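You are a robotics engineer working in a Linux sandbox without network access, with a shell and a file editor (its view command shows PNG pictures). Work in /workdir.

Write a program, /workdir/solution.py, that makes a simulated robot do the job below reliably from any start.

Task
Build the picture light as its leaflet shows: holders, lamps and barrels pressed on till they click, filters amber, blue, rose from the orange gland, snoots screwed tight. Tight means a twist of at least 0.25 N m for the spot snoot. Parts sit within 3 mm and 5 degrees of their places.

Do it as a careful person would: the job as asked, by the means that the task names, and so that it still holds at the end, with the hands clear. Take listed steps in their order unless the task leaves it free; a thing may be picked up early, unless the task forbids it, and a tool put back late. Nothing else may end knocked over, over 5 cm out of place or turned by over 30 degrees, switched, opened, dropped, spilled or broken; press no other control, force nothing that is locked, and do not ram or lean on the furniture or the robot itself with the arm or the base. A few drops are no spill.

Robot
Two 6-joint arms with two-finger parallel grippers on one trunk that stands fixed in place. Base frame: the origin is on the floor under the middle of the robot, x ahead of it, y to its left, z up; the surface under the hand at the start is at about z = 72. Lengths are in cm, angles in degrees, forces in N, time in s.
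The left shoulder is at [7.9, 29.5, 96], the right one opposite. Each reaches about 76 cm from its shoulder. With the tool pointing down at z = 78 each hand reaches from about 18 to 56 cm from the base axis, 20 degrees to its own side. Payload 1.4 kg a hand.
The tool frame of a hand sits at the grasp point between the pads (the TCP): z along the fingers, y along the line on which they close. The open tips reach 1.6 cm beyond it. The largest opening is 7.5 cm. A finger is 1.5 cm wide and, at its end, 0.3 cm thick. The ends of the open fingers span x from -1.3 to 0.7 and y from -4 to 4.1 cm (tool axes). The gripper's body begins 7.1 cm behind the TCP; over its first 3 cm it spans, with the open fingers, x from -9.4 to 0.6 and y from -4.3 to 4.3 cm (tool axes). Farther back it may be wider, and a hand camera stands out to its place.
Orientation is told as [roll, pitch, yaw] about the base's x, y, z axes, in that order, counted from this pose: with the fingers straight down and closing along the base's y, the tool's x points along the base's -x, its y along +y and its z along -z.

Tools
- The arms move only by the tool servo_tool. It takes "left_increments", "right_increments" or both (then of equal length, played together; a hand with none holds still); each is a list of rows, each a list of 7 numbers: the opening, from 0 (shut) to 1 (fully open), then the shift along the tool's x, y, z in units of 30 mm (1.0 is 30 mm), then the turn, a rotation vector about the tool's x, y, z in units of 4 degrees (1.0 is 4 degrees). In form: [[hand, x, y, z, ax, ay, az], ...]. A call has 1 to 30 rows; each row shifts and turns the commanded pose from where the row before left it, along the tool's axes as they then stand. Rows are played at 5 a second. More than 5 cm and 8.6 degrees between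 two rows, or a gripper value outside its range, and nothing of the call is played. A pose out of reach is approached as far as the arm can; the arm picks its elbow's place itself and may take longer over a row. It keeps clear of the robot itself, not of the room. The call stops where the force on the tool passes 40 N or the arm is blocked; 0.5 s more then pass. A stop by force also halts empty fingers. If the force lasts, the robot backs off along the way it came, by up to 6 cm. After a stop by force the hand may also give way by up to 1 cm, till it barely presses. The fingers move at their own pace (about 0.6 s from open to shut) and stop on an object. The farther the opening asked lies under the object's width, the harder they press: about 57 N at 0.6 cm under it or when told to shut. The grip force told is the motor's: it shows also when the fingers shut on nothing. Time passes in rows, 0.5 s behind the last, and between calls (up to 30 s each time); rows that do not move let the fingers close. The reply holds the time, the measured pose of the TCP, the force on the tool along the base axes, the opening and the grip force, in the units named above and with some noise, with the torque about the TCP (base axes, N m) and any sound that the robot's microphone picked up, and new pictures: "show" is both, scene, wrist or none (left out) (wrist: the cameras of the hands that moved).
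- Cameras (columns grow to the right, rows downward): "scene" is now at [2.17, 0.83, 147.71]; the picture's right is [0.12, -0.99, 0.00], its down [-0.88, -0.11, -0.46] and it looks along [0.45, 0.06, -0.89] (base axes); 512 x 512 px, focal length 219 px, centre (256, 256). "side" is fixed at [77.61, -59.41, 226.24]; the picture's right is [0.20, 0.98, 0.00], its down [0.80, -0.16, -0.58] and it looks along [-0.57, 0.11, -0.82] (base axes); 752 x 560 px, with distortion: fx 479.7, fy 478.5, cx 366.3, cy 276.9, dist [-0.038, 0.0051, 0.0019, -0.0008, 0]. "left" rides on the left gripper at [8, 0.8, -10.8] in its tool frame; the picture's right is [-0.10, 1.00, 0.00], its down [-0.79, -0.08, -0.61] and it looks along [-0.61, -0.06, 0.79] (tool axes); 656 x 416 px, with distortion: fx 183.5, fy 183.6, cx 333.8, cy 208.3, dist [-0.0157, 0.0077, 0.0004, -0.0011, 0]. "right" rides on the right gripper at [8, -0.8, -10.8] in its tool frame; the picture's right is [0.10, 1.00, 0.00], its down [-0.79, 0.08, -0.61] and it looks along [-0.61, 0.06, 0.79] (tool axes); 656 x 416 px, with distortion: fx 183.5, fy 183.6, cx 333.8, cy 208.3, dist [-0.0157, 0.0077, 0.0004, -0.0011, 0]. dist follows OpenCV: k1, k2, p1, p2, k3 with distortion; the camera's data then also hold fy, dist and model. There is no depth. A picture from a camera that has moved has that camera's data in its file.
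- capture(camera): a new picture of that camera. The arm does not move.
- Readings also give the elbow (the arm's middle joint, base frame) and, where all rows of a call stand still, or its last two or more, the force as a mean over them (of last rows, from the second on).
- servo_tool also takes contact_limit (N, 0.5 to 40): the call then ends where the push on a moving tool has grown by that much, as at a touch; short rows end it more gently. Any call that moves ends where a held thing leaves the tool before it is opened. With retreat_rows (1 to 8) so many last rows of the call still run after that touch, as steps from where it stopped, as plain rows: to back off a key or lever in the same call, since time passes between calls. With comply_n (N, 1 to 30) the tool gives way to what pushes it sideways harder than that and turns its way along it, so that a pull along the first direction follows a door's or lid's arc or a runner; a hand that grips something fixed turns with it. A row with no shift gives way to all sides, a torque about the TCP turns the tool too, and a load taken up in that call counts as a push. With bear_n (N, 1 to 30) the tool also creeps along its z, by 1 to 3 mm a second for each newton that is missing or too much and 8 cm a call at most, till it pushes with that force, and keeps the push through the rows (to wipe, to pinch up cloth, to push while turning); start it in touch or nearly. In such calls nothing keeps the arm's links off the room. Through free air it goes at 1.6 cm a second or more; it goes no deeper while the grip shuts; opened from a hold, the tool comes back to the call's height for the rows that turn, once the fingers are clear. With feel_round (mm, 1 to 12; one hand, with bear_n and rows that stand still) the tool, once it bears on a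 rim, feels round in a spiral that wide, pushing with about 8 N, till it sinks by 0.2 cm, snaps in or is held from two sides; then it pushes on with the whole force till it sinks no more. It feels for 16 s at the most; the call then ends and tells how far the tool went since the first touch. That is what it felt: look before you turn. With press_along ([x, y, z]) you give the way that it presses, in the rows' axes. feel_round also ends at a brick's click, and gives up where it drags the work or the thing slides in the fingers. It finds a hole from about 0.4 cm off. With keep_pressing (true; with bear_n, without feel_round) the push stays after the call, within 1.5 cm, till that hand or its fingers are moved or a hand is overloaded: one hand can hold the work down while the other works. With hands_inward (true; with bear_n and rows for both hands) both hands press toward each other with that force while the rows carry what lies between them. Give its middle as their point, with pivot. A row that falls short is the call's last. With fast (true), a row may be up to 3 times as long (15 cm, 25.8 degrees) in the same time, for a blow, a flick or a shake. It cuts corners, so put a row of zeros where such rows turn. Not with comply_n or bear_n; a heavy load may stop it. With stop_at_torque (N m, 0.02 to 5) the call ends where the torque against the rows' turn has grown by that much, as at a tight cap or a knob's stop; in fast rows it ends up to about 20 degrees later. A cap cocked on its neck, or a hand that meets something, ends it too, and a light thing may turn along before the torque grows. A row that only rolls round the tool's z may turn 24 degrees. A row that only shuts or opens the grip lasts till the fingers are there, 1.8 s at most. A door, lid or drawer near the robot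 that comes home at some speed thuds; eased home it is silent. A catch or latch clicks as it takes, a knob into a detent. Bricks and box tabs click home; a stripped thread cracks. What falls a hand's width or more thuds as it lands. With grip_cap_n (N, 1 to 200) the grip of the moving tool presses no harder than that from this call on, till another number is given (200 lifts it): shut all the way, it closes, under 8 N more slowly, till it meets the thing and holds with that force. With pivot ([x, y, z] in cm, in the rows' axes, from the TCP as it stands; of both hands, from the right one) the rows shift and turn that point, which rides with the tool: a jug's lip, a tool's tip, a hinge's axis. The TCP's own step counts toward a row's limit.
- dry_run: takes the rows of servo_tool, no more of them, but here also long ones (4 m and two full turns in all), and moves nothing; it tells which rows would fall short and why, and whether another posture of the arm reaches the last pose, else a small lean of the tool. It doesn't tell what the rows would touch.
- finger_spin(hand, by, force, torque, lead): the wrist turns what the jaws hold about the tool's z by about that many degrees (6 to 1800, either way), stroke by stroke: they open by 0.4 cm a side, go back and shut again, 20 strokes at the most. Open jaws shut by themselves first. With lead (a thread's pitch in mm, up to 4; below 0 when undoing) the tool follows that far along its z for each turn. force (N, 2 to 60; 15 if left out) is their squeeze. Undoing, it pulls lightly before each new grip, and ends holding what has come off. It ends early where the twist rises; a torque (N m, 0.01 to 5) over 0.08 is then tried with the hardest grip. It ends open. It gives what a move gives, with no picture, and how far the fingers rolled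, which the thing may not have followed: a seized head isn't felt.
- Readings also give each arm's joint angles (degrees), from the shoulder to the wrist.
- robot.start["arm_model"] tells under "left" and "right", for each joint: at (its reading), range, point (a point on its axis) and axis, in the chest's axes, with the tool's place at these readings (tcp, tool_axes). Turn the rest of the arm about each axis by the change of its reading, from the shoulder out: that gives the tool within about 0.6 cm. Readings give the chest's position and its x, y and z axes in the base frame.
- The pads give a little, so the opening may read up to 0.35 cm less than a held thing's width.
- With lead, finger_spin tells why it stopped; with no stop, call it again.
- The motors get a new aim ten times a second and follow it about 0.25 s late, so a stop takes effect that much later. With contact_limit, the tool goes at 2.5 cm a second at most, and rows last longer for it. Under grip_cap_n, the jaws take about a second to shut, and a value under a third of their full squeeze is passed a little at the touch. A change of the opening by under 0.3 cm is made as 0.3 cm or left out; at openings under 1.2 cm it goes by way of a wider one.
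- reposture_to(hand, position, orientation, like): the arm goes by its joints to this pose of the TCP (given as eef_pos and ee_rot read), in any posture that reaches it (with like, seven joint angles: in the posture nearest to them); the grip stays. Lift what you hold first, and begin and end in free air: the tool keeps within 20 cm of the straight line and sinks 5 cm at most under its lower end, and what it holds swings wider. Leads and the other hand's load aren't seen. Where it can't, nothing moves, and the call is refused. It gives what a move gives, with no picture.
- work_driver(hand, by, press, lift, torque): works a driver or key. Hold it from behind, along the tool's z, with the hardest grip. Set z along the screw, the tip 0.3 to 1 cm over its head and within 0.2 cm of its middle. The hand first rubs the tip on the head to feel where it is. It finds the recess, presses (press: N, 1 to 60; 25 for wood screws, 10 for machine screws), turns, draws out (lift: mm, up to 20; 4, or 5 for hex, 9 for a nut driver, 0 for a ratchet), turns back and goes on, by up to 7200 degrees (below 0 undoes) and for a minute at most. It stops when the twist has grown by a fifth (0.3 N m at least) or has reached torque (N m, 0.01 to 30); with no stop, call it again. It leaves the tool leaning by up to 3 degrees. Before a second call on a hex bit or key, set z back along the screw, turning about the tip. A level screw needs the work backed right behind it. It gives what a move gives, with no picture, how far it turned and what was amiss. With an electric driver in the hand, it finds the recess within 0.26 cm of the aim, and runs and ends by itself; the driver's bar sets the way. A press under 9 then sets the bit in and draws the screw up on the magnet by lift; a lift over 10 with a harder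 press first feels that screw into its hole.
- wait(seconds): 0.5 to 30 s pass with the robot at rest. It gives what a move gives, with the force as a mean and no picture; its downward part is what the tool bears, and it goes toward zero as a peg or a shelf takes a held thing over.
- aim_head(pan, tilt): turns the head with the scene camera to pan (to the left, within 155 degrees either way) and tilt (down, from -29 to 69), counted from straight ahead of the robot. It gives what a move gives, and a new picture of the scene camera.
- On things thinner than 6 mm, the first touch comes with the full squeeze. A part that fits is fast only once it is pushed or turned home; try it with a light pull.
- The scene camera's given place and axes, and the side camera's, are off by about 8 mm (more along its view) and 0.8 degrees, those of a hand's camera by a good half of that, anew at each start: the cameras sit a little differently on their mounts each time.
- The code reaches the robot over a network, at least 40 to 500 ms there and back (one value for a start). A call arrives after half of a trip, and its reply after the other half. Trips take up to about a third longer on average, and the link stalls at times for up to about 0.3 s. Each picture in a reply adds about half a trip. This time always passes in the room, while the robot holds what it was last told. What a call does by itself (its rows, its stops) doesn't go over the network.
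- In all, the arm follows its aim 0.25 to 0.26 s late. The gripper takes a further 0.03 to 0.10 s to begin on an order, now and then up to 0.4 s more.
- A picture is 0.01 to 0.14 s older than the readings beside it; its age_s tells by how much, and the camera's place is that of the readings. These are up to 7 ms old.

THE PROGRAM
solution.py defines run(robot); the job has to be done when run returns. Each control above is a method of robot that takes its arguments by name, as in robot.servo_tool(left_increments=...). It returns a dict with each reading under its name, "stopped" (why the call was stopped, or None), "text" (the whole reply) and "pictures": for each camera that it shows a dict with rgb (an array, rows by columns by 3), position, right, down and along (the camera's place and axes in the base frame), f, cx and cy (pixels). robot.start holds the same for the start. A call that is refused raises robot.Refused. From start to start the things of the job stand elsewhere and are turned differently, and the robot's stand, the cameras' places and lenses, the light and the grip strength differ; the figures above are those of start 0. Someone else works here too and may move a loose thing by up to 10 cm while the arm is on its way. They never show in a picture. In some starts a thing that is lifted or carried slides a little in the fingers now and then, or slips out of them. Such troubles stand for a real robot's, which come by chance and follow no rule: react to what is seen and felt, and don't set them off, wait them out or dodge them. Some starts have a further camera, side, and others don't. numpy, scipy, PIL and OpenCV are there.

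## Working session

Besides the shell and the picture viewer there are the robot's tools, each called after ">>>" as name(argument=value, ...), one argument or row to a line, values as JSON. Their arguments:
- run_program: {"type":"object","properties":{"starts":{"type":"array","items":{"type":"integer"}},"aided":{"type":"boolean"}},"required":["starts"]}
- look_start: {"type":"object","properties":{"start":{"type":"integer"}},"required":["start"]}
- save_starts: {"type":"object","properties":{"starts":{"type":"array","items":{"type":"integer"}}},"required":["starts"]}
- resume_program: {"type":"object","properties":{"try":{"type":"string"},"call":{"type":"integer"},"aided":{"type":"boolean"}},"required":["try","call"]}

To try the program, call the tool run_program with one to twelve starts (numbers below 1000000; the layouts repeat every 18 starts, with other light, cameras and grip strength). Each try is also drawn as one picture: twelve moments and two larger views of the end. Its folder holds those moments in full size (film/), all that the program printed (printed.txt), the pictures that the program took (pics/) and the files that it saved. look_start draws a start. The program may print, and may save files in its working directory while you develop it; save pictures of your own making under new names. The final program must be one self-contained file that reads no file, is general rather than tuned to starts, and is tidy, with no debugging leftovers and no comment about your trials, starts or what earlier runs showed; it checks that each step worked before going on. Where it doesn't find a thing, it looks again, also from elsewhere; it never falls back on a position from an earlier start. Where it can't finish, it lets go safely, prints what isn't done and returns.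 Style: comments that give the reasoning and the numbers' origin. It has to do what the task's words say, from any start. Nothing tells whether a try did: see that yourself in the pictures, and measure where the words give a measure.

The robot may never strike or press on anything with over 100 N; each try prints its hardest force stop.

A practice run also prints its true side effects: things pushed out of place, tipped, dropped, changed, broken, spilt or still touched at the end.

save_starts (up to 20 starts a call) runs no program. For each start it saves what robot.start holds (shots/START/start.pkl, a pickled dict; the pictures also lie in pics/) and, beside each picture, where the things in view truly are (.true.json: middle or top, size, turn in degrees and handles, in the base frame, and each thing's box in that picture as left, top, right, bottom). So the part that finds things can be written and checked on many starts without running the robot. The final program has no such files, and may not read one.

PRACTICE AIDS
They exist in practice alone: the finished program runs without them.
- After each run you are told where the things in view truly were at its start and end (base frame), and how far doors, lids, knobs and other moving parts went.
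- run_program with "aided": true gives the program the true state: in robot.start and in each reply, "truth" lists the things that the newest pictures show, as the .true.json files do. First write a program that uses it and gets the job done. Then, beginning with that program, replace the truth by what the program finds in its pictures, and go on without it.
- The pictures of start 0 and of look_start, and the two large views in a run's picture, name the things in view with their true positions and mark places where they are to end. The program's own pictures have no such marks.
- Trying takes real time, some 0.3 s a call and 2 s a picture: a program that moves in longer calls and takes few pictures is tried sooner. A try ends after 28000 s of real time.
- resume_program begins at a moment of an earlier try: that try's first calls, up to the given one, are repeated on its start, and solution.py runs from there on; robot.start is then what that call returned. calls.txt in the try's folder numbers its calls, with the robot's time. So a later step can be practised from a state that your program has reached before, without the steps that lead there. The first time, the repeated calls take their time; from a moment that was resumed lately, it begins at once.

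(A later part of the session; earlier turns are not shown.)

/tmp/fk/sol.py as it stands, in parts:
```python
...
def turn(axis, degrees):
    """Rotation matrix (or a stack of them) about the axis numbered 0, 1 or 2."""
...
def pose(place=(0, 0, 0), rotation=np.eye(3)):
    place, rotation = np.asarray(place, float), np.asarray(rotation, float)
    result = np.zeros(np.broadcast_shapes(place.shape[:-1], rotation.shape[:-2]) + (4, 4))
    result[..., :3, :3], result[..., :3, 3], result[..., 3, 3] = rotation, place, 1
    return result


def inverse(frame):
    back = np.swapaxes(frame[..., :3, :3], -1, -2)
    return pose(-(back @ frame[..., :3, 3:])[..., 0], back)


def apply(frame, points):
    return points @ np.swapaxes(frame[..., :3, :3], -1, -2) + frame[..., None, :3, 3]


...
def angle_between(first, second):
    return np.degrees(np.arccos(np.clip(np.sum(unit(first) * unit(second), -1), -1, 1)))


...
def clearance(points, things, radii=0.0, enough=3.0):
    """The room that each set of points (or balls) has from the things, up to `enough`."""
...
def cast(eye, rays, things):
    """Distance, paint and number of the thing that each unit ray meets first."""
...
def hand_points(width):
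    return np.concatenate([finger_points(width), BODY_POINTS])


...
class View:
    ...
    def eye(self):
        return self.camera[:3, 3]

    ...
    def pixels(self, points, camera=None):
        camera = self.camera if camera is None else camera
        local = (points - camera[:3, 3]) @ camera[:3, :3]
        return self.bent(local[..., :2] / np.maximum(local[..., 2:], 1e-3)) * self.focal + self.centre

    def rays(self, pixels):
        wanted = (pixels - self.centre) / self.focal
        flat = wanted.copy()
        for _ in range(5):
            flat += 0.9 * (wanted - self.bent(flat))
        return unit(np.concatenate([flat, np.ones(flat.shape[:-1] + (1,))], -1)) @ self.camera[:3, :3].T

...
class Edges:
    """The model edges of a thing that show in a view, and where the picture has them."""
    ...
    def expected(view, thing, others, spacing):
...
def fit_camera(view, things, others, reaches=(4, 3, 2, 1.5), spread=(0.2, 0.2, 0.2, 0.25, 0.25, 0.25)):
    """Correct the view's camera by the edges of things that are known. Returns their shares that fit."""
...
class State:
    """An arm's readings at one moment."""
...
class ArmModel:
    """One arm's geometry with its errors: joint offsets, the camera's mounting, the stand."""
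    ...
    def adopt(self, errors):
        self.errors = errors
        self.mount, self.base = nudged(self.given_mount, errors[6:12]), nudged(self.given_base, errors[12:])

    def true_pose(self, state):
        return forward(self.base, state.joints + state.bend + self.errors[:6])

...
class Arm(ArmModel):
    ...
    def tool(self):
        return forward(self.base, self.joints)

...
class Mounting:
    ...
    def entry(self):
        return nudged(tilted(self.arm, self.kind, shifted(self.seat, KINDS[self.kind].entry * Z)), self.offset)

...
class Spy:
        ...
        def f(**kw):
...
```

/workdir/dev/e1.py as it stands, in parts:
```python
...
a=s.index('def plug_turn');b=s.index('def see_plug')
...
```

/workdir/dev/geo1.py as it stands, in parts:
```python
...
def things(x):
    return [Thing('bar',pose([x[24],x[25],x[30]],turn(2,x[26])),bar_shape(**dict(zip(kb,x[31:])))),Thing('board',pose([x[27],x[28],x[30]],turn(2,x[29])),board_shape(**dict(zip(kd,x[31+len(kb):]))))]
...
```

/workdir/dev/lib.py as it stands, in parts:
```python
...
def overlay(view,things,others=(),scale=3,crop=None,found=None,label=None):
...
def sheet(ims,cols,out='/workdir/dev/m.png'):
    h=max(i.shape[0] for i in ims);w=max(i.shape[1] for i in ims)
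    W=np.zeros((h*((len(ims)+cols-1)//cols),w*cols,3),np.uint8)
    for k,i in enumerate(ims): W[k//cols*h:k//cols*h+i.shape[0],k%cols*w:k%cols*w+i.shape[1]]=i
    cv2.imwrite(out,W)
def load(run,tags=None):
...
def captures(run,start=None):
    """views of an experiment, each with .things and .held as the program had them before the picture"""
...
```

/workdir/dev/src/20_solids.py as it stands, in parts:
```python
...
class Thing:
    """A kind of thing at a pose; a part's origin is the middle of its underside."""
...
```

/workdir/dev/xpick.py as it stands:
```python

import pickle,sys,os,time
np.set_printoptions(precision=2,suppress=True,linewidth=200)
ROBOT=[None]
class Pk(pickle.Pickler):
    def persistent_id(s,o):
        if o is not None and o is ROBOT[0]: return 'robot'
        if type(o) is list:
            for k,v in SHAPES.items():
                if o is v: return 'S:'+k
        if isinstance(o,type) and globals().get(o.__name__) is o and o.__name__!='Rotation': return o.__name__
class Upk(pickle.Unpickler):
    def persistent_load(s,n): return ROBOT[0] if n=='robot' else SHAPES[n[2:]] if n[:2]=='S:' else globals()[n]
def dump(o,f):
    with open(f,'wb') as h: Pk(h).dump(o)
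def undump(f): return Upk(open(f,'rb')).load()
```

```bash
cd /workdir; awk '/\[586 /,/\[686 /' runs/043_start78/out.txt | cut -c1-230 | grep -v "] bar\|] stack" | head -40; echo; awk '/\[533 /,/\[640 /' runs/043_start82/out.txt | cut -c1-230 | grep -v "] bar\|] stack" | head -30
```

```text
[586 1138s] plug 0.44 125.9 [37.84  0.33 90.32] 20.0
[592 1150s] held lamp [0.88 0.78] lean 44.8 moved [ 0.01  0.02 -0.  ]
[592 1150s] hover 0.96 sunk -0.02608562242789958 in-area mm2 68.32000000000001 [0.   0.08 0.  ]
[595 1155s] held lamp [0.87 0.81] lean 44.9 moved [-0.   -0.01 -0.01]
[600 1164s] peck 0 aim [0.  0.8 0. ] reached [1.08 0.86 0.61] chance 0.89 
[601 1167s] straight [ 0.05 -0.31  0.  ] [-0.03  0.06  0.5 ] [-5.3   3.47  7.39]
[604 1173s] peck 1 aim [ 0.4   0.4  -0.15] reached [0.28 0.87 0.42] chance 0.95 
[605 1175s] straight [ 0.05 -0.2   0.  ] [-0.13  0.06  0.47] [-5.35  3.39  7.08]
[611 1186s] peck 2 aim [ 0.4   0.4  -0.39] reached [1.02 0.33 0.5 ] chance 0.83 
[612 1188s] straight [-0.22 -0.12  0.  ] [0.   0.08 0.48] [-5.93  3.93  7.56]
[614 1191s] held lamp [0.91 0.84] lean 44.9 moved [-0.   -0.   -0.01]
[617 1196s] peck 3 aim [ 0.    2.   -1.54] reached [-0.36  1.59  1.09] chance 0.44 
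[621 1204s] peck 4 aim [-0.4  -2.8  -1.49] reached [-0.27 -3.45  1.15] chance 0.45 
[624 1209s] peck 5 aim [-0.4  -2.8  -1.42] reached [-0.45 -3.9   1.14] chance 0.45 
[627 1213s] held lamp [0.91 0.84] lean 45.1 moved [ 0.01 -0.01 -0.01]
[631 1220s] peck 6 aim [ 4.8  -1.2  -1.37] reached [ 6.11 -3.45  4.48] chance 0.0 
[636 1228s] peck 7 aim [ 0.   -0.4   0.45] reached [ 4.69 -4.5   4.58] chance 0.0 
[641 1237s] peck 8 aim [ 0.   -0.4   0.58] reached [ 1.02 -3.02  1.87] chance 0.67 
[642 1239s] straight [-0.24 -0.21  0.  ] [-0.08 -0.37  0.62] [-5.47  3.83  7.63]
[644 1242s] held lamp [0.9 0.8] lean 45.2 moved [ 0.01 -0.01 -0.01]
[649 1251s] peck 9 aim [ 0.   -3.2   0.49] reached [ 0.79 -3.23  1.36] chance 0.99 
[650 1253s] straight [-0.27 -0.29  0.  ] [-0.12 -0.37  0.57] [-5.84  4.08  7.51]
[654 1261s] peck 10 aim [0.4  0.   0.43] reached [0.11 0.37 1.41] chance 0.94 
[655 1263s] straight [-0.17  0.03  0.  ] [-0.07  0.11  0.53] [-5.74  2.95  7.11]
[658 1269s] peck 11 aim [ 0.4   0.4  -0.06] reached [0.77 0.3  1.04] chance 0.82 
[659 1272s] straight [-0.27 -0.32  0.  ] [-0.05  0.04  0.58] [-5.44  3.8   7.61]
[661 1274s] held lamp [0.88 0.78] lean 45.4 moved [ 0.01 -0.01 -0.01]
[664 1280s] peck 12 aim [ 4.8  -1.6  -1.48] reached [ 5.89 -1.8   3.4 ] chance 0.0 
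[669 1288s] peck 13 aim [ 0.4  -1.2  -0.06] reached [ 6.09 -2.54  3.58] chance 0.0 
[674 1297s] peck 14 aim [ 0.4  -2.    0.24] reached [ 6.2  -3.68  3.4 ] chance 0.0 
[675 1297s] held lamp [0.87 0.79] lean 45.5 moved [ 0.   -0.01 -0.01]
[680 1306s] peck 15 aim [ 0.4  -2.4   0.17] reached [ 6.51 -4.33  4.14] chance 0.0 
[680 1306s] TROUBLE the lamp does not find its socket
[686 1321s] plug 0.6 176.5 [37.99  0.58 90.21] 20.0

[533 1104s] plug 0.52 1.4 [37.58  0.   89.66] 17.0
[539 1117s] held lamp [0.85 0.81] lean 36.0 moved [ 0.01 -0.02  0.  ]
[539 1117s] hover 0.97 sunk -0.03331883325745366 in-area mm2 66.4 [0.   0.12 0.  ]
[542 1122s] held lamp [0.89 0.87] lean 36.1 moved [0.02 0.05 0.01]
[546 1130s] peck 0 aim [0.  1.2 0. ] reached [-0.35  1.13  0.6 ] chance 0.97 holder[39.6, -3.9, 77.7] y-89 t1 t lamp[39.5, -3.8, 82.1] y-18 t4
[547 1132s] straight [ 0.44  0.13 -0.  ] [-0.   -0.02  0.49] [-4.1  -2.35  7.78]
[553 1143s] peck 1 aim [0.   1.2  0.07] reached [-0.52  2.42  0.59] chance 0.95 holder[39.6, -3.9, 77.7] y-89 t1 t lamp[39.5, -3.7, 82.1] y-18 t3
[554 1146s] straight [ 0.3   0.28 -0.  ] [-0.01  0.06  0.48] [-4.07 -3.23  8.62]
[559 1155s] peck 2 aim [ 0.    1.6  -0.22] reached [-0.29  1.48  0.63] chance 0.86 holder[39.6, -3.9, 77.7] y-89 t1 t lamp[39.5, -3.8, 82.1] y-19 t3
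[560 1157s] straight [ 0.26  0.18 -0.  ] [-0.04  0.05  0.47] [-3.66 -3.65  7.7 ]
[562 1160s] held lamp [0.85 0.8 ] lean 36.2 moved [ 0.   -0.01 -0.  ]
[566 1168s] peck 3 aim [ 1.2   2.8  -1.25] reached [2.46 5.3  3.54] chance 0.21 holder[39.6, -3.9, 77.6] y-89 t0 t lamp[39.8, -3.7, 82.3] y-17 t4
[571 1176s] peck 4 aim [-0.4   1.2  -0.24] reached [2.86 4.57 3.72] chance 0.08 holder[39.6, -3.9, 77.6] y-89 t1 t lamp[39.8, -3.7, 82.3] y-19 t4
[576 1185s] peck 5 aim [-0.8   0.8  -0.08] reached [2.77 4.74 3.36] chance 0.07 holder[39.6, -3.9, 77.6] y-89 t1 t lamp[39.8, -3.7, 82.3] y-19 t4
[577 1185s] held lamp [0.9  0.83] lean 36.2 moved [ 0.    0.01 -0.  ]
[582 1194s] peck 6 aim [-0.8   0.8  -0.17] reached [2.75 3.88 3.5 ] chance 0.05 holder[39.6, -3.9, 77.6] y-89 t1 t lamp[39.8, -3.6, 82.3] y-16 t5
[587 1203s] peck 7 aim [-0.8   0.8  -0.19] reached [0.01 2.43 0.95] chance 0.98 holder[39.6, -3.9, 77.6] y-89 t1 t lamp[39.6, -3.8, 82.1] y-22 t2
[588 1205s] straight [ 0.17 -0.09  0.  ] [0.04 0.16 0.51] [-3.7  -3.06  7.61]
[591 1211s] peck 8 aim [-0.8   0.8  -0.14] reached [-1.04  0.96  0.8 ] chance 0.97 holder[39.6, -3.9, 77.6] y-89 t0 t lamp[39.3, -3.9, 82.1] y-17 t4
[592 1213s] straight [ 0.39  0.   -0.  ] [-0.12 -0.01  0.52] [-4.54 -2.47  8.  ]
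[594 1216s] held lamp [0.89 0.84] lean 36.2 moved [-0.   -0.03 -0.  ]
[597 1222s] peck 9 aim [-0.8   0.8  -0.17] reached [-1.41  1.42  0.96] chance 0.95 holder[39.6, -3.9, 77.6] y-89 t0 t lamp[39.4, -4.0, 82.1] y-17 t3
[598 1224s] straight [ 0.49  0.02 -0.  ] [-0.07 -0.01  0.54] [-3.83 -2.45  8.17]
[602 1232s] peck 10 aim [-0.8   0.8  -0.21] reached [-1.28  1.83  0.77] chance 0.9 holder[39.6, -3.9, 77.6] y-89 t0 t lamp[39.5, -4.0, 82.0] y-23 t2
[603 1234s] straight [ 0.41  0.03 -0.  ] [-0.09  0.05  0.56] [-3.63 -3.73  7.42]
[608 1244s] peck 11 aim [-0.8   0.8  -0.35] reached [-1.03  2.21  1.33] chance 0.83 holder[39.6, -3.9, 77.6] y-89 t0 t lamp[39.3, -3.9, 82.1] y-14 t5
[609 1246s] straight [ 0.45  0.2  -0.  ] [-0.11  0.05  0.53] [-3.96 -2.4   6.95]
[611 1249s] held lamp [0.91 0.89] lean 36.2 moved [ 0. -0. -0.]
[615 1256s] peck 12 aim [-0.8   1.2  -0.47] reached [-1.28  0.97  0.33] chance 0.96 holder[39.6, -3.9, 77.6] y-89 t0 t lamp[39.6, -4.1, 82.1] y-21 t2
[616 1258s] straight [ 0.29  0.23 -0.  ] [-0.07 -0.05  0.49] [-4.1  -3.57  8.11]
```

```bash
cd /workdir; awk '/\[293 /,0' runs/043_start80/out.txt | cut -c1-230 | grep -v "] bar\|] stack" | head -70; echo; awk '/\[904 /,0' runs/043_start81/out.txt | cut -c1-230 | head -8
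```

```text
[293 616s] CHECKPOINT n5 call 293
[293 616s] FETCH lamp [27.74 31.52 74.59] tilt 67 slot 2 left cost 9.9 lean -65.0 width 3.38
[297 627s] round [0.91 0.94]
[297 627s] seen 1 0.55 [-0.21 -0.06  0.01] [0.03 0.01 3.92]
[298 634s] reach [-0.6  -0.18 -0.14] step [ 0.01  3.16  0.   -2.51  0.   -0.01] lag [-0.22  1.1   0.11 -0.4   0.1   0.48] lean [-0.19  0.6   0.04]
[299 638s] reach [-0.24  0.01 -0.34] step [ 0.01  2.82  0.   -2.26  0.   -0.01] lag [ 0.36  0.18 -0.02 -0.19  0.4  -0.49] lean [ 0.25 -0.26 -0.23]
[300 642s] reach [-0.15 -0.07 -0.21] step [ 0.01  2.82  0.   -2.26  0.   -0.01] lag [ 0.01  0.23  0.1  -0.4  -0.48  0.67] lean [-0.08 -0.43 -0.03]
[301 643s] width 3.35
[303 645s] held lamp [0.78 0.73] lean -65.1 moved [-0.   -0.05  0.01]
[303 645s] round [0.92 0.98]
[303 645s] stop? 9.7 inf [39.16 47.38 73.85] 68
[307 650s] held lamp [0.86 0.79] lean -65.2 moved [0.01 0.1  0.05]
[307 650s] round [1.  0.7]
[308 654s] put down [-0.11 -0.08  0.02]
[311 660s] round [1.   0.63]
[311 660s] seen 1 0.57 [0.14 0.08 0.01] [ 0.04 -0.   -2.13]
[311 660s] FETCH lamp [39.13 45.76 74.51] tilt 68 slot 2 left cost 5.8 lean 25.0 width 3.38
[315 673s] round [1.   0.96]
[315 673s] seen 1 0.5 [ 0.04 -0.01  0.01] [ 0.03  0.   -0.42]
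[316 678s] reach [-0.09 -0.14  0.75] step [-0.02  2.75  0.   -3.15  0.    0.02] lag [ 0.41  2.5  -0.2  -2.49  1.01 -0.04] lean [-0.44  1.12 -0.6 ]
[317 682s] reach [-0.02 -0.23  0.98] step [-0.01  1.9   0.   -2.2   0.    0.01] lag [ 0.81  2.37  0.55 -3.83 -0.22  0.19] lean [ 0.95  0.91 -0.26]
[318 686s] reach [-0.13 -0.24  0.74] step [-0.01  1.88  0.   -2.18  0.    0.01] lag [ 0.65  2.65  0.16 -3.49 -0.68 -0.54] lean [ 0.12  1.94 -0.51]
[318 686s] TROUBLE the hand is held up on its way
[319 691s] FETCH lamp [39.17 45.74 74.52] tilt 68 slot 2 left cost 9.8 lean 25.0 width 3.38
[323 697s] round [1.   0.93]
[323 697s] seen 1 0.49 [ 0.01 -0.    0.  ] [ 0.02  0.   -0.98]
[324 702s] reach [-0.22 -0.13  0.89] step [-0.01  2.55  0.   -2.93  0.    0.02] lag [ 0.55  3.12 -0.24 -3.19 -0.26 -0.61] lean [ 0.31  2.05 -0.32]
[325 706s] reach [-0.05 -0.15  0.8 ] step [-0.01  1.9   0.   -2.21  0.    0.01] lag [ 0.52  2.96  0.15 -3.26 -0.64 -0.07] lean [ 0.06  1.5  -0.2 ]
[326 711s] reach [-0.1  -0.07  0.8 ] step [-0.01  1.9   0.   -2.2   0.    0.01] lag [ 0.43  3.04  0.02 -3.07 -0.05 -0.7 ] lean [ 0.07  1.61 -0.08]
[326 711s] TROUBLE the hand is held up on its way
[327 716s] FETCH lamp [39.14 45.75 74.52] tilt 68 slot 2 left cost 9.8 lean -65.0 width 3.38
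[332 728s] round [1.  0.7]
[332 728s] seen 1 0.6 [-0.04 -0.02  0.  ] [ 0.11 -0.    1.54]
[333 733s] reach [ 0.05 -0.1  -0.32] step [ 0.01  2.07  0.   -1.64 -0.   -0.01] lag [ 0.12  1.19 -0.28 -0.12 -0.02  0.4 ] lean [-0.04  0.1   0.11]
[334 737s] reach [-0.06  0.05 -0.2 ] step [ 0.01  1.63  0.   -1.3  -0.   -0.01] lag [ 0.23  0.97  0.14 -0.59  0.04 -0.5 ] lean [-0.17  0.19 -0.03]
[335 739s] width 3.35
[337 741s] held lamp [0.97 0.92] lean -65.3 moved [-0.    0.06 -0.01]
[337 741s] round [1.  0.7]
[337 741s] stop? 9.6 inf [26.92 17.24 73.85] 68
[342 753s] held lamp [1.04 1.01] lean -65.6 moved [-0.01  0.01  0.03]
[342 753s] round [0.81 1.  ]
[343 758s] put down [-0.53  0.04  0.05]
[346 764s] round [0.91 1.  ]
[346 764s] seen 1 0.58 [ 0.17 -0.13  0.  ] [-0.09 -0.    2.84]
[346 764s] FETCH lamp [26.48 18.77 74.51] tilt 68 slot 2 left cost 5.6 lean 25.0 width 3.38
[351 777s] round [1.   0.96]
[351 777s] seen 1 0.37 [-0.27 -0.12  0.01] [ 0.01  0.   -5.3 ]
[352 784s] reach [ 0.28 -0.11  0.06] step [ 0.03  2.88  0.   -3.38  0.01 -0.04] lag [ 0.68  1.24 -0.51 -0.71  0.71 -0.66] lean [-0.   -0.47 -0.43]
[353 787s] reach [-0.42 -0.1   0.21] step [ 0.03  2.49  0.   -2.96  0.01 -0.03] lag [ 0.3   1.51 -0.35 -1.6   0.67  0.09] lean [-0.48  1.6  -0.04]
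[354 791s] reach [-0.54 -0.15  0.23] step [ 0.03  2.52  0.   -2.97  0.01 -0.03] lag [-0.    1.51 -0.26 -2.25  0.09  0.49] lean [-0.51  1.88  0.15]
[354 791s] TROUBLE the hand is held up on its way
[355 796s] FETCH lamp [26.36 18.66 74.52] tilt 68 slot 2 left cost 9.8 lean 25.0 width 3.38
[359 802s] round [0.99 0.95]
[359 802s] seen 1 0.33 [-0.01  0.05  0.01] [ 0.01 -0.    0.03]
[360 807s] reach [-0.29 -0.13  0.05] step [ 0.03  3.61  0.   -4.2   0.01 -0.04] lag [ 0.44  1.31 -0.1  -1.27  0.73 -0.39] lean [-0.36  0.75 -0.34]
[361 811s] reach [-0.24 -0.14  0.14] step [ 0.02  2.54  0.   -2.98  0.01 -0.03] lag [ 0.43  1.35 -0.01 -1.74  0.78  0.1 ] lean [-0.41  1.44  0.35]
[362 815s] reach [-0.2  -0.11  0.05] step [ 0.02  2.54  0.   -2.98  0.01 -0.03] lag [ 0.4   1.19  0.01 -1.3   0.79 -0.45] lean [-0.36  0.53 -0.21]
[363 817s] width 3.4
[365 819s] held lamp [1.04 1.01] lean 24.5 moved [ 0.08 -0.16  0.09]
[365 819s] round [0.96 0.97]
Traceback (most recent call last):
  File "solution.py", line 2688, in run
    main(robot,B,state)
    ~~~~^^^^^^^^^^^^^^^
  File "solution.py", line 2771, in main
    def main(robot,B,S): job(robot,B,S,7)
                         ~~~^^^^^^^^^^^^^
  File "solution.py", line 2759, in job
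    if not st.carry_out(): note('GAVE UP',st.kind);empty_hands(st);return
           ~~~~~~~~~~~~^^

[904 1820s] TROUBLE the lamp does not find its socket
[905 1824s] stop? 13.5 5.4 [43.52 15.37 73.85] 68
Traceback (most recent call last):
  File "solution.py", line 2688, in run
    main(robot,B,state)
    ~~~~^^^^^^^^^^^^^^^
  File "solution.py", line 2771, in main
    def main(robot,B,S): job(robot,B,S,7)
```

```bash
cd /workdir; cat > dev/t1.py <<'E'
from lib import *
ims=[]
for run,calls in (('043_start80',(315,323,351,359,365,370)),('043_start81',(799,910))):
    V=captures(run)
    for c in calls:
        v=min(V,key=lambda v:abs(v.i-c))
        print(v.i,v.arm.side,v.tool[:3,3].round(1),v.eye.round(1),v.camera[:3,2].round(2))
        ims.append(overlay(v,[],scale=1))
sheet(ims,3)
E
cd dev; OMP_NUM_THREADS=1 python3 t1.py; tail -8 ../runs/043_start80/calls.txt | cut -c1-200; tail -8 ../runs/043_start81/calls.txt | cut -c1-200
```

```text
315 left [38.9 44.1 81.4] [39.9 42.7 95.4] [-0.07  0.09 -0.99]
323 left [38.8 44.3 81.1] [40.  42.7 95.1] [-0.08  0.1  -0.99]
351 left [26.5 20.2 81.5] [25.7 21.7 95.6] [ 0.05 -0.09 -0.99]
359 left [26.2 19.9 81.4] [25.7 21.6 95.4] [ 0.03 -0.11 -0.99]
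365 left [26.4 20.1 79.8] [25.8 21.7 93.8] [ 0.04 -0.1  -0.99]
370 right [36.8 -3.3 93.9] [ 37.6 -16.3  90.4] [-0.05  0.96  0.28]
799 right [36.6 -3.2 94. ] [ 37.5 -15.9  90.6] [-0.05  0.96  0.29]
910 right [37.1 -3.2 94.9] [ 38.  -15.9  91.7] [-0.05  0.96  0.29]
363 816.6 s servo_tool
364 818.7 s servo_tool
365 819.0 s capture
366 820.6 s dry_run
367 825.4 s servo_tool
368 825.9 s dry_run
369 830.7 s servo_tool
370 831.1 s capture
903 1818.0 s servo_tool
904 1820.0 s servo_tool
905 1823.8 s servo_tool
906 1824.5 s dry_run
907 1828.9 s servo_tool
908 1829.3 s dry_run
909 1834.1 s servo_tool
910 1834.4 s capture
```

View /workdir/dev/m.png

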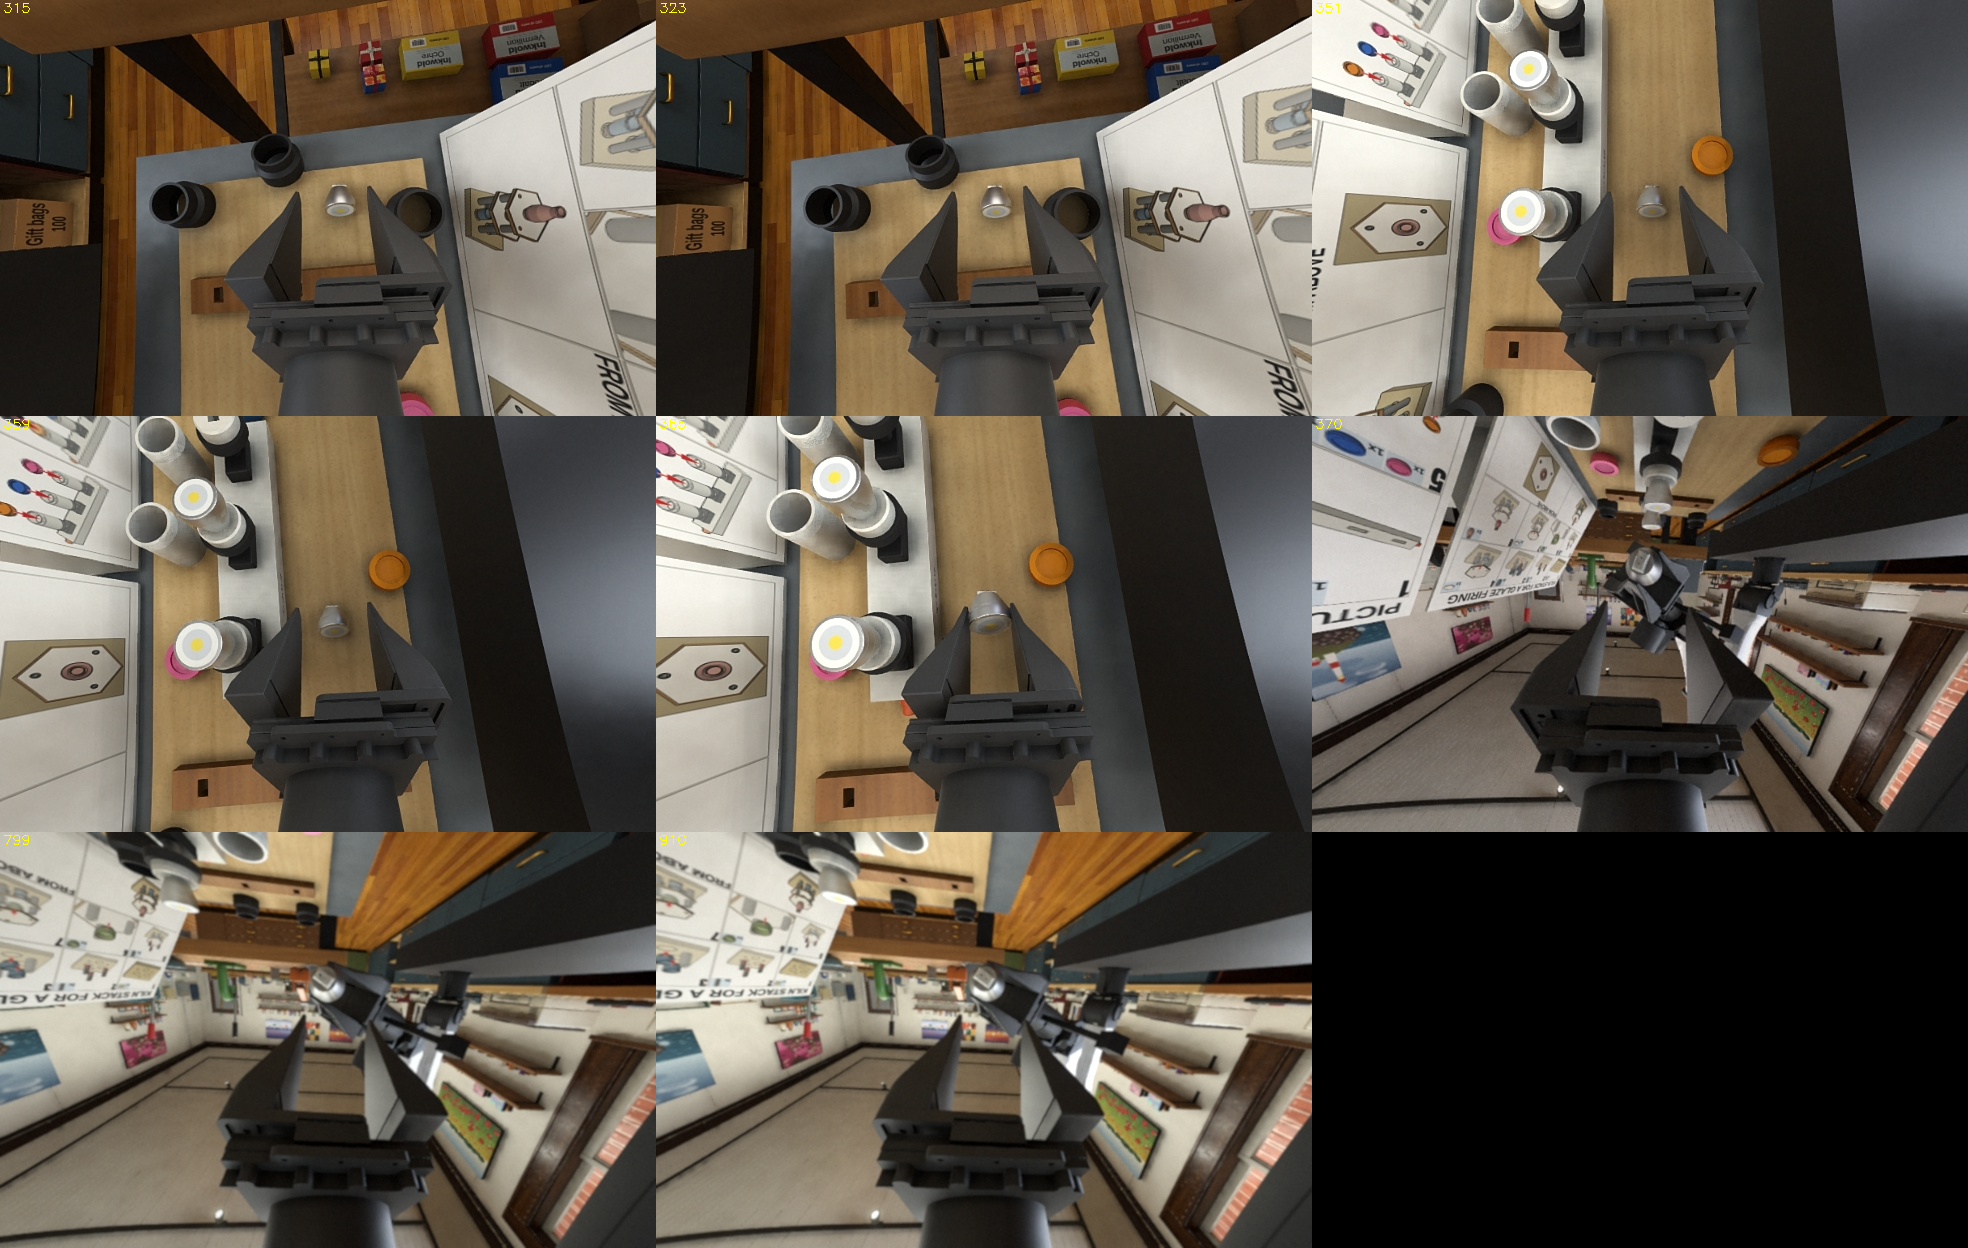

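```bash
cd /workdir; tail -14 runs/043_start80/out.txt | cut -c1-200; cat > dev/t2.py <<'E'
from lib import *
import re
for run,calls in (('043_start72',(317,325,722)),('043_start74',(311,)),('043_start80',(316,318,326,354,362)),('043_start82',(389,))):
    V=captures(run);log=pickle.load(open('/workdir/runs/'+run+'/log.pkl','rb'))
    for c in calls:
        v=max((v for v in V if v.i<c),key=lambda v:v.i);a=v.arm
        fit_camera(v,[t for t in v.things[:2]],v.things)
        a.base=v.tool@inverse(a.true_pose(v.state))@a.base
        e=log[c];st=State(a.side,a.given_base,e['rep'],e['aim'].get(a.side));tool=a.true_pose(st)
        P=hand_points(st.width);W=apply(tool,P)
        out=[]
        for t in v.things:
            r=clearance(W[:,None],[t]);k=r.argmin()
            if r[k]<1.0: out.append((t.kind,round(float(r[k]),2),P[k].round(1).tolist(),W[k].round(1).tolist()))
        print(run,c,'tilt',angle_between(tool[:3,2],-Z).round(),'xz',tool[2,0].round(2),'yz',tool[2,1].round(2),'w',st.width,st.force,st.torque,out)
E
cd dev; OMP_NUM_THREADS=1 python3 t2.py
```

```text
    see_plug(bench, arm)
    ~~~~~~~~^^^^^^^^^^^^
  File "solution.py", line 1540, in see_plug
    lead, spin = plug_turn(view, lamp) if view else (0, 0)
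                 ~~~~~~~~~^^^^^^^^^^^^
  File "solution.py", line 1516, in plug_turn
    scores = np.array([np.max(match(lamp.solids[0], spin, np.positive) + 0.5 * rim) for spin in range(0, 180, 3)])
                              ~~~~~^^^^^^^^^^^^^^^^^^^^^^^^^^^^^^^^^^^
  File "solution.py", line 1510, in match
    found = np.array([cv2.remap(directions, np.float32(middle + size * (pixels - middle) + shifts), None, cv2.INTER_LINEAR)
                      ~~~~~~~~~^^^^^^^^^^^^^^^^^^^^^^^^^^^^^^^^^^^^^^^^^^^^^^^^^^^^^^^^^^^^^^^^^^^^^^^^^^^^^^^^^^^^^^^^^^^^
cv2.error: OpenCV(4.12.0) /io/opencv/modules/imgproc/src/imgwarp.cpp:1703: error: (-215:Assertion failed) !_map1.empty() in function 'remap'

[370 831s] real 1896 cpu 210
043_start72 317 tilt 45.0 xz 0.7 yz 0.01 w 5.52 [-4.07  2.84 13.71] [ 1.28 -0.63  0.55] [('board', 0.75, [-3.6, 3.9, -1.6], [22.0, 28.1, 75.1]), ('lamp', 0.76, [-1.8, -2.8, 0.5], [28.4, 24.8, 74.7])]
043_start72 325 tilt 46.0 xz 0.72 yz 0.05 w 5.48 [-4.95  4.89 18.14] [ 1.79 -0.82  0.77] [('board', 0.95, [-4.4, -4.1, -2.7], [30.0, 29.0, 75.3]), ('lamp', 0.68, [-1.8, -2.7, 0.5], [28.4, 24.9, 75.0])]
043_start72 722 tilt 14.0 xz -0.23 yz -0.08 w 6.8 [-1.86  2.35  5.43] [0.13 0.72 0.02] [('board', 0.77, [0.7, 3.8, 1.6], [49.5, 5.7, 74.0]), ('lamp', 0.75, [10.1, 1.8, -9.8], [37.6, 5.0, 83.0]), ('barrel', -0.03, [10.1, 1.8, -9.8], [37.6, 5.0, 83.0]), ('blue', -0.19, [10.1, 1.8, -11.6], [37.2, 5.1, 84.8]), ('rose', 0.87, [-0.9, 3.4, 1.6], [51.0, 5.3, 74.4])]
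043_start74 311 tilt 35.0 xz -0.57 yz 0.0 w 5.57 [-7.35 -3.94  1.1 ] [-0.04  0.06 -0.08] [('board', 0.76, [0.7, -3.1, 1.6], [61.0, -2.3, 74.0]), ('holder', 0.46, [7.1, 1.8, -9.8], [48.9, -6.2, 79.7]), ('holder', 0.43, [10.1, -1.8, -13.4], [47.8, -11.9, 81.0]), ('lamp', 0.69, [-1.8, -2.8, 0.5], [61.9, -1.1, 76.3])]
043_start80 316 tilt 43.0 xz 0.68 yz -0.02 w 5.55 [-1.65 -2.49  9.55] [-0.96  0.32  0.16] []
043_start80 318 tilt 43.0 xz 0.68 yz -0.03 w 5.55 [-4.69 -2.04 13.27] [-1.37  0.17 -0.13] [('board', 0.96, [-5.3, 4.4, -3.8], [43.0, 37.4, 75.3]), ('lamp', 0.96, [-0.9, 2.8, 1.6], [41.7, 44.4, 74.4])]
043_start80 326 tilt 43.0 xz 0.68 yz -0.03 w 5.5 [-7.43 -2.62 15.71] [-1.76 -0.31 -0.59] [('board', 0.97, [-9.4, -4.8, -7.1], [33.4, 32.8, 75.3]), ('lamp', 0.93, [-1.8, 2.8, 0.5], [41.6, 43.1, 74.7])]
043_start80 354 tilt 44.0 xz 0.69 yz 0.03 w 5.53 [-1.8   0.45  8.13] [ 0.96 -0.24  0.28] [('board', 0.72, [-0.9, -3.1, 1.6], [28.9, 19.4, 73.9]), ('lamp', 0.65, [-0.1, -2.8, 1.6], [28.6, 18.8, 74.5])]
043_start80 362 tilt 43.0 xz 0.69 yz 0.01 w 5.53 [-0.83  0.06  6.28] [ 0.76 -0.26  0.27] [('board', 0.62, [-0.9, -3.1, 1.6], [29.3, 19.5, 73.8]), ('lamp', 0.99, [-0.1, -2.8, 1.6], [28.9, 18.9, 74.4])]
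043_start82 389 tilt 42.0 xz 0.67 yz -0.03 w 5.54 [-2.74 -0.01  8.99] [ 0.71 -0.54  0.26] [('board', 0.7, [-3.6, 3.9, -1.6], [28.4, 32.0, 75.0])]
```

```bash
cd /workdir; sed -n 40,137p dev/src/20_solids.py; cat > dev/t3.py <<'E'
from lib import *
run='043_start80'
V=captures(run);v=V[-1];S=v.entry['state'];print(S.keys(),[ (k,f[:3,3].round(1)) for k,f in S['things']][-3:],S['held'].keys())
log=pickle.load(open('/workdir/runs/'+run+'/log.pkl','rb'))
a=ArmModel('left',log[0]['rep']);a.adopt(S['errors']['left']);a.base=S['base']['left']
e=log[369];st=State('left',a.given_base,e['rep'],e['aim'].get('left'))
lamp=Thing('lamp',a.true_pose(st)@S['held']['left'][1]);print(lamp.frame.round(2),v.pixels(lamp.frame[:3,3]))
for spin in range(0,180,3):
    t=Thing('lamp',lamp.frame@pose(rotation=turn(2,spin)),[lamp.solids[0]]);print(len(Edges.expected(v,t,[],1.5)[0]),end=' ')
E
cd dev; OMP_NUM_THREADS=1 python3 t3.py
```

```text
    def hit(self, eye, rays):
        near, far, face = self.crossing(eye, rays)
        paint = self.paints[face]
        for hole in self.holes:
            start, end, _ = hole.crossing(eye, rays)
            inside = (start <= near) & (near < end)
            near, paint = np.where(inside, end, near), np.where(inside, hole.side, paint)
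        return np.where((near < far) & (near > 0), near, np.inf), paint

    def distance(self, points):
        """A lower bound of the distance from the solid (negative inside)."""
        return (points @ self.normals.T + self.offsets).max(-1)

    def edges(self, eye):
        """The ends of the edges that may show from the eye."""
        facing = (self.normals @ eye + self.offsets > 0)[self.edge_faces]
        paints = self.paints[self.edge_faces]
        shown = (facing[:, 0] != facing[:, 1]) | (facing[:, 0] & (paints[:, 0] != paints[:, 1]))
        flat = np.abs(self.edge_ends[:, 0, 2] - self.edge_ends[:, 1, 2]) < 1e-6
        return np.concatenate([self.edge_ends[shown | (facing.any(1) & flat)], *self.rims])


def block(length, width, low, high, side, top=None, holes=(), at=(0, 0)):
    corners = [(at[0] + x * length / 2, at[1] + y * width / 2, z)
               for x in (-1, 1) for y in (-1, 1) for z in (low, high)]
    return Solid(corners, side, top, holes)


def drum(rings, side, top=None, holes=(), sides=24):
    """A solid of revolution through rings of (diameter, height)."""
    angles = np.arange(sides) * 2 * np.pi / sides
    # The polygon's sides and corners lie equally far inside and outside the circle.
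    scale = 1 / (1 + np.cos(np.pi / sides))
    corners = [(diameter * scale * np.cos(a), diameter * scale * np.sin(a), z)
               for diameter, z in rings for a in angles]
    return Solid(corners, side, top, holes)


def cylinder(diameter, low, high, side, top=None, holes=()):
    return drum([(diameter, low), (diameter, high)], side, top, holes)


class Thing:
    """A kind of thing at a pose; a part's origin is the middle of its underside."""

    def __init__(self, kind, frame, solids=None):
        self.kind, self.frame = kind, frame
        self.solids = SHAPES[kind] if solids is None else solids
        self.corners = np.concatenate([solid.corners for solid in self.solids])

    def at(self, frame):
        return Thing(self.kind, frame, self.solids)

    @property
    def middle(self):
        return (self.frame @ np.r_[(self.corners.min(0) + self.corners.max(0)) / 2, 1])[:3]

    def distance(self, points):
        local = (points - self.frame[:3, 3]) @ self.frame[:3, :3]
        return np.min([solid.distance(local) for solid in self.solids], 0)


def clearance(points, things, radii=0.0, enough=3.0):
    """The room that each set of points (or balls) has from the things, up to `enough`."""
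    flat, radii = points.reshape(-1, 3), np.broadcast_to(radii, points.shape[:-1]).ravel()
    room = np.full(len(flat), float(enough))
    span = enough + radii.max(initial=0)
    low, high = flat.min(0, initial=np.inf) - span, flat.max(0, initial=-np.inf) + span
    for thing in things:
        corners = apply(thing.frame, thing.corners)
        if np.any(corners.min(0) > high) or np.any(corners.max(0) < low):
            continue
        outside = np.maximum(corners.min(0) - flat, flat - corners.max(0)).max(1)
        near = np.flatnonzero(outside - radii < room)
        if len(near):
            distance = np.maximum(thing.distance(flat[near]), outside[near])
            room[near] = np.minimum(room[near], distance - radii[near])
    return room.reshape(points.shape[:-1]).min(-1)


def cast(eye, rays, things):
    """Distance, paint and number of the thing that each unit ray meets first."""
    depth = np.full(len(rays), np.inf)
    paint, owner = np.full(len(rays), UNKNOWN), np.full(len(rays), -1)
    for number, thing in enumerate(things):
        axes = thing.frame[:3, :3]
        own_eye, own_rays = (eye - thing.frame[:3, 3]) @ axes, rays @ axes
        for solid in thing.solids:
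            towards = solid.middle - own_eye
            aimed = np.flatnonzero(towards @ towards - np.maximum(own_rays @ towards, 0)**2
                                   < solid.radius**2)
            if len(aimed):
                near, colour = solid.hit(own_eye, own_rays[aimed])
                closer = near < depth[aimed]
                chosen = aimed[closer]
                depth[chosen], paint[chosen], owner[chosen] = near[closer], colour[closer], number
    return depth, paint, owner

dict_keys(['base', 'errors', 'held', 'things', 'nbuilt']) [('stamp', array([ 29.1, -42.5,  73.2])), ('pastels', array([ 18.1, -42.4,  73.2])), ('trunk', array([0., 0., 0.]))] dict_keys(['left'])
[[-0.54 -0.83 -0.16 37.37]
 [ 0.07 -0.24  0.97  0.08]
 [-0.84  0.51  0.19 89.94]
 [ 0.    0.    0.    1.  ]] [330.69 148.05]
2 2 2 0 0 0 0 0 0 0 0 0 0 2 2 2 2 2 2 2 2 2 2 2 1 1 1 2 2 3 3 4 4 4 4 4 6 6 6 5 4 4 4 4 4 2 2 4 4 3 1 2 2 2 2 2 2 2 2 2 
```

```bash
cd /workdir; cat >> dev/t3.py <<'E'
print()
t=Thing('lamp',lamp.frame,[lamp.solids[0]])
print(v.eye,v.tool[:3,3],v.state.width,lamp.solids[0].corners)
px=np.stack(np.meshgrid(np.arange(318,345,1.),np.arange(136,162,1.)),-1)
d,p,o=cast(v.eye,v.rays(px.reshape(-1,2)),[t,v.hand]);print(p.reshape(px.shape[:2]))
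E
cd dev; OMP_NUM_THREADS=1 python3 t3.py | tail -38
```

```text
 [ 0.07 -0.24  0.97  0.08]
 [-0.84  0.51  0.19 89.94]
 [ 0.    0.    0.    1.  ]] [330.69 148.05]
2 2 2 0 0 0 0 0 0 0 0 0 0 2 2 2 2 2 2 2 2 2 2 2 1 1 1 2 2 3 3 4 4 4 4 4 6 6 6 5 4 4 4 4 4 2 2 4 4 3 1 2 2 2 2 2 2 2 2 2 
[ 37.62 -16.3   90.41] [36.75 -3.29 93.94] 6.3 [[-0.79 -0.5   0.4 ]
 [-0.79 -0.5   1.  ]
 [-0.79  0.5   0.4 ]
 [-0.79  0.5   1.  ]
 [ 0.79 -0.5   0.4 ]
 [ 0.79 -0.5   1.  ]
 [ 0.79  0.5   0.4 ]
 [ 0.79  0.5   1.  ]]
[[0 0 0 0 0 0 0 0 0 0 0 0 0 0 0 0 0 0 0 0 0 0 0 0 0 0 0]
 [0 0 0 0 0 0 0 0 0 0 0 0 0 0 0 0 0 0 0 0 0 0 0 0 0 0 0]
 [0 0 0 0 0 0 0 0 0 0 0 0 0 0 0 0 0 0 0 0 0 0 0 0 0 0 0]
 [0 0 0 0 0 0 0 0 0 0 0 0 0 0 0 0 0 0 0 0 0 0 0 0 0 0 0]
 [0 0 0 0 0 0 0 0 0 0 0 0 0 0 0 0 0 0 0 0 0 0 0 0 0 0 0]
 [0 0 0 0 0 0 0 0 0 0 0 0 0 0 0 0 0 0 0 0 0 0 0 0 0 0 0]
 [0 0 0 0 0 0 0 0 0 0 0 0 0 0 0 0 0 0 0 0 0 0 0 0 0 0 0]
 [0 0 0 0 0 0 0 0 0 0 0 0 0 0 0 0 0 0 0 0 0 0 0 0 0 0 0]
 [0 0 0 0 0 0 0 0 0 0 0 0 0 6 6 6 0 0 0 0 0 0 0 0 0 0 0]
 [0 0 0 0 0 0 0 0 0 0 0 6 6 6 6 6 6 6 0 0 0 0 0 0 0 0 0]
 [0 0 0 0 0 0 0 0 0 0 6 6 6 6 6 6 6 6 6 0 0 0 0 0 0 0 0]
 [0 0 0 0 0 0 0 0 0 6 6 6 6 6 6 6 6 6 6 0 0 0 0 0 0 0 0]
 [0 0 0 0 0 0 0 0 0 6 6 6 6 6 6 6 6 6 6 6 0 0 0 0 0 0 0]
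 [0 0 0 0 0 0 0 0 0 6 6 6 6 6 6 6 6 6 6 6 0 0 0 0 0 0 0]
 [0 0 0 0 0 0 0 0 0 6 6 6 6 6 6 6 6 6 6 6 0 0 0 0 0 0 0]
 [0 0 0 0 0 0 0 0 0 6 6 6 6 6 6 6 6 6 6 6 0 0 0 0 0 0 0]
 [0 0 0 0 0 0 0 0 0 6 6 6 6 6 6 6 6 6 6 6 0 0 0 0 0 0 0]
 [0 0 0 0 0 0 0 0 0 6 6 6 6 6 6 6 6 6 6 0 0 0 0 0 0 0 0]
 [0 0 0 0 0 0 0 0 0 0 6 6 6 6 6 6 6 6 0 0 0 0 0 0 0 0 0]
 [0 0 0 0 0 0 0 0 0 0 0 6 6 6 6 6 6 0 0 0 0 0 0 0 0 0 0]
 [0 0 0 0 0 0 0 0 0 0 0 0 0 0 0 0 0 0 0 0 0 0 0 0 0 0 0]
 [0 0 0 0 0 0 0 0 0 0 0 0 0 0 0 0 0 0 0 0 0 0 0 0 0 0 0]
 [0 0 0 0 0 0 0 0 0 0 0 0 0 0 0 0 0 0 0 0 0 0 0 0 0 0 0]
 [0 0 0 0 0 0 0 0 0 0 0 0 0 0 0 0 0 0 0 0 0 0 0 0 0 0 0]
 [0 0 0 0 0 0 0 0 0 0 0 0 0 0 0 0 0 0 0 0 0 0 0 0 0 0 0]
 [0 0 0 0 0 0 0 0 0 0 0 0 0 0 0 0 0 0 0 0 0 0 0 0 0 0 0]]
```

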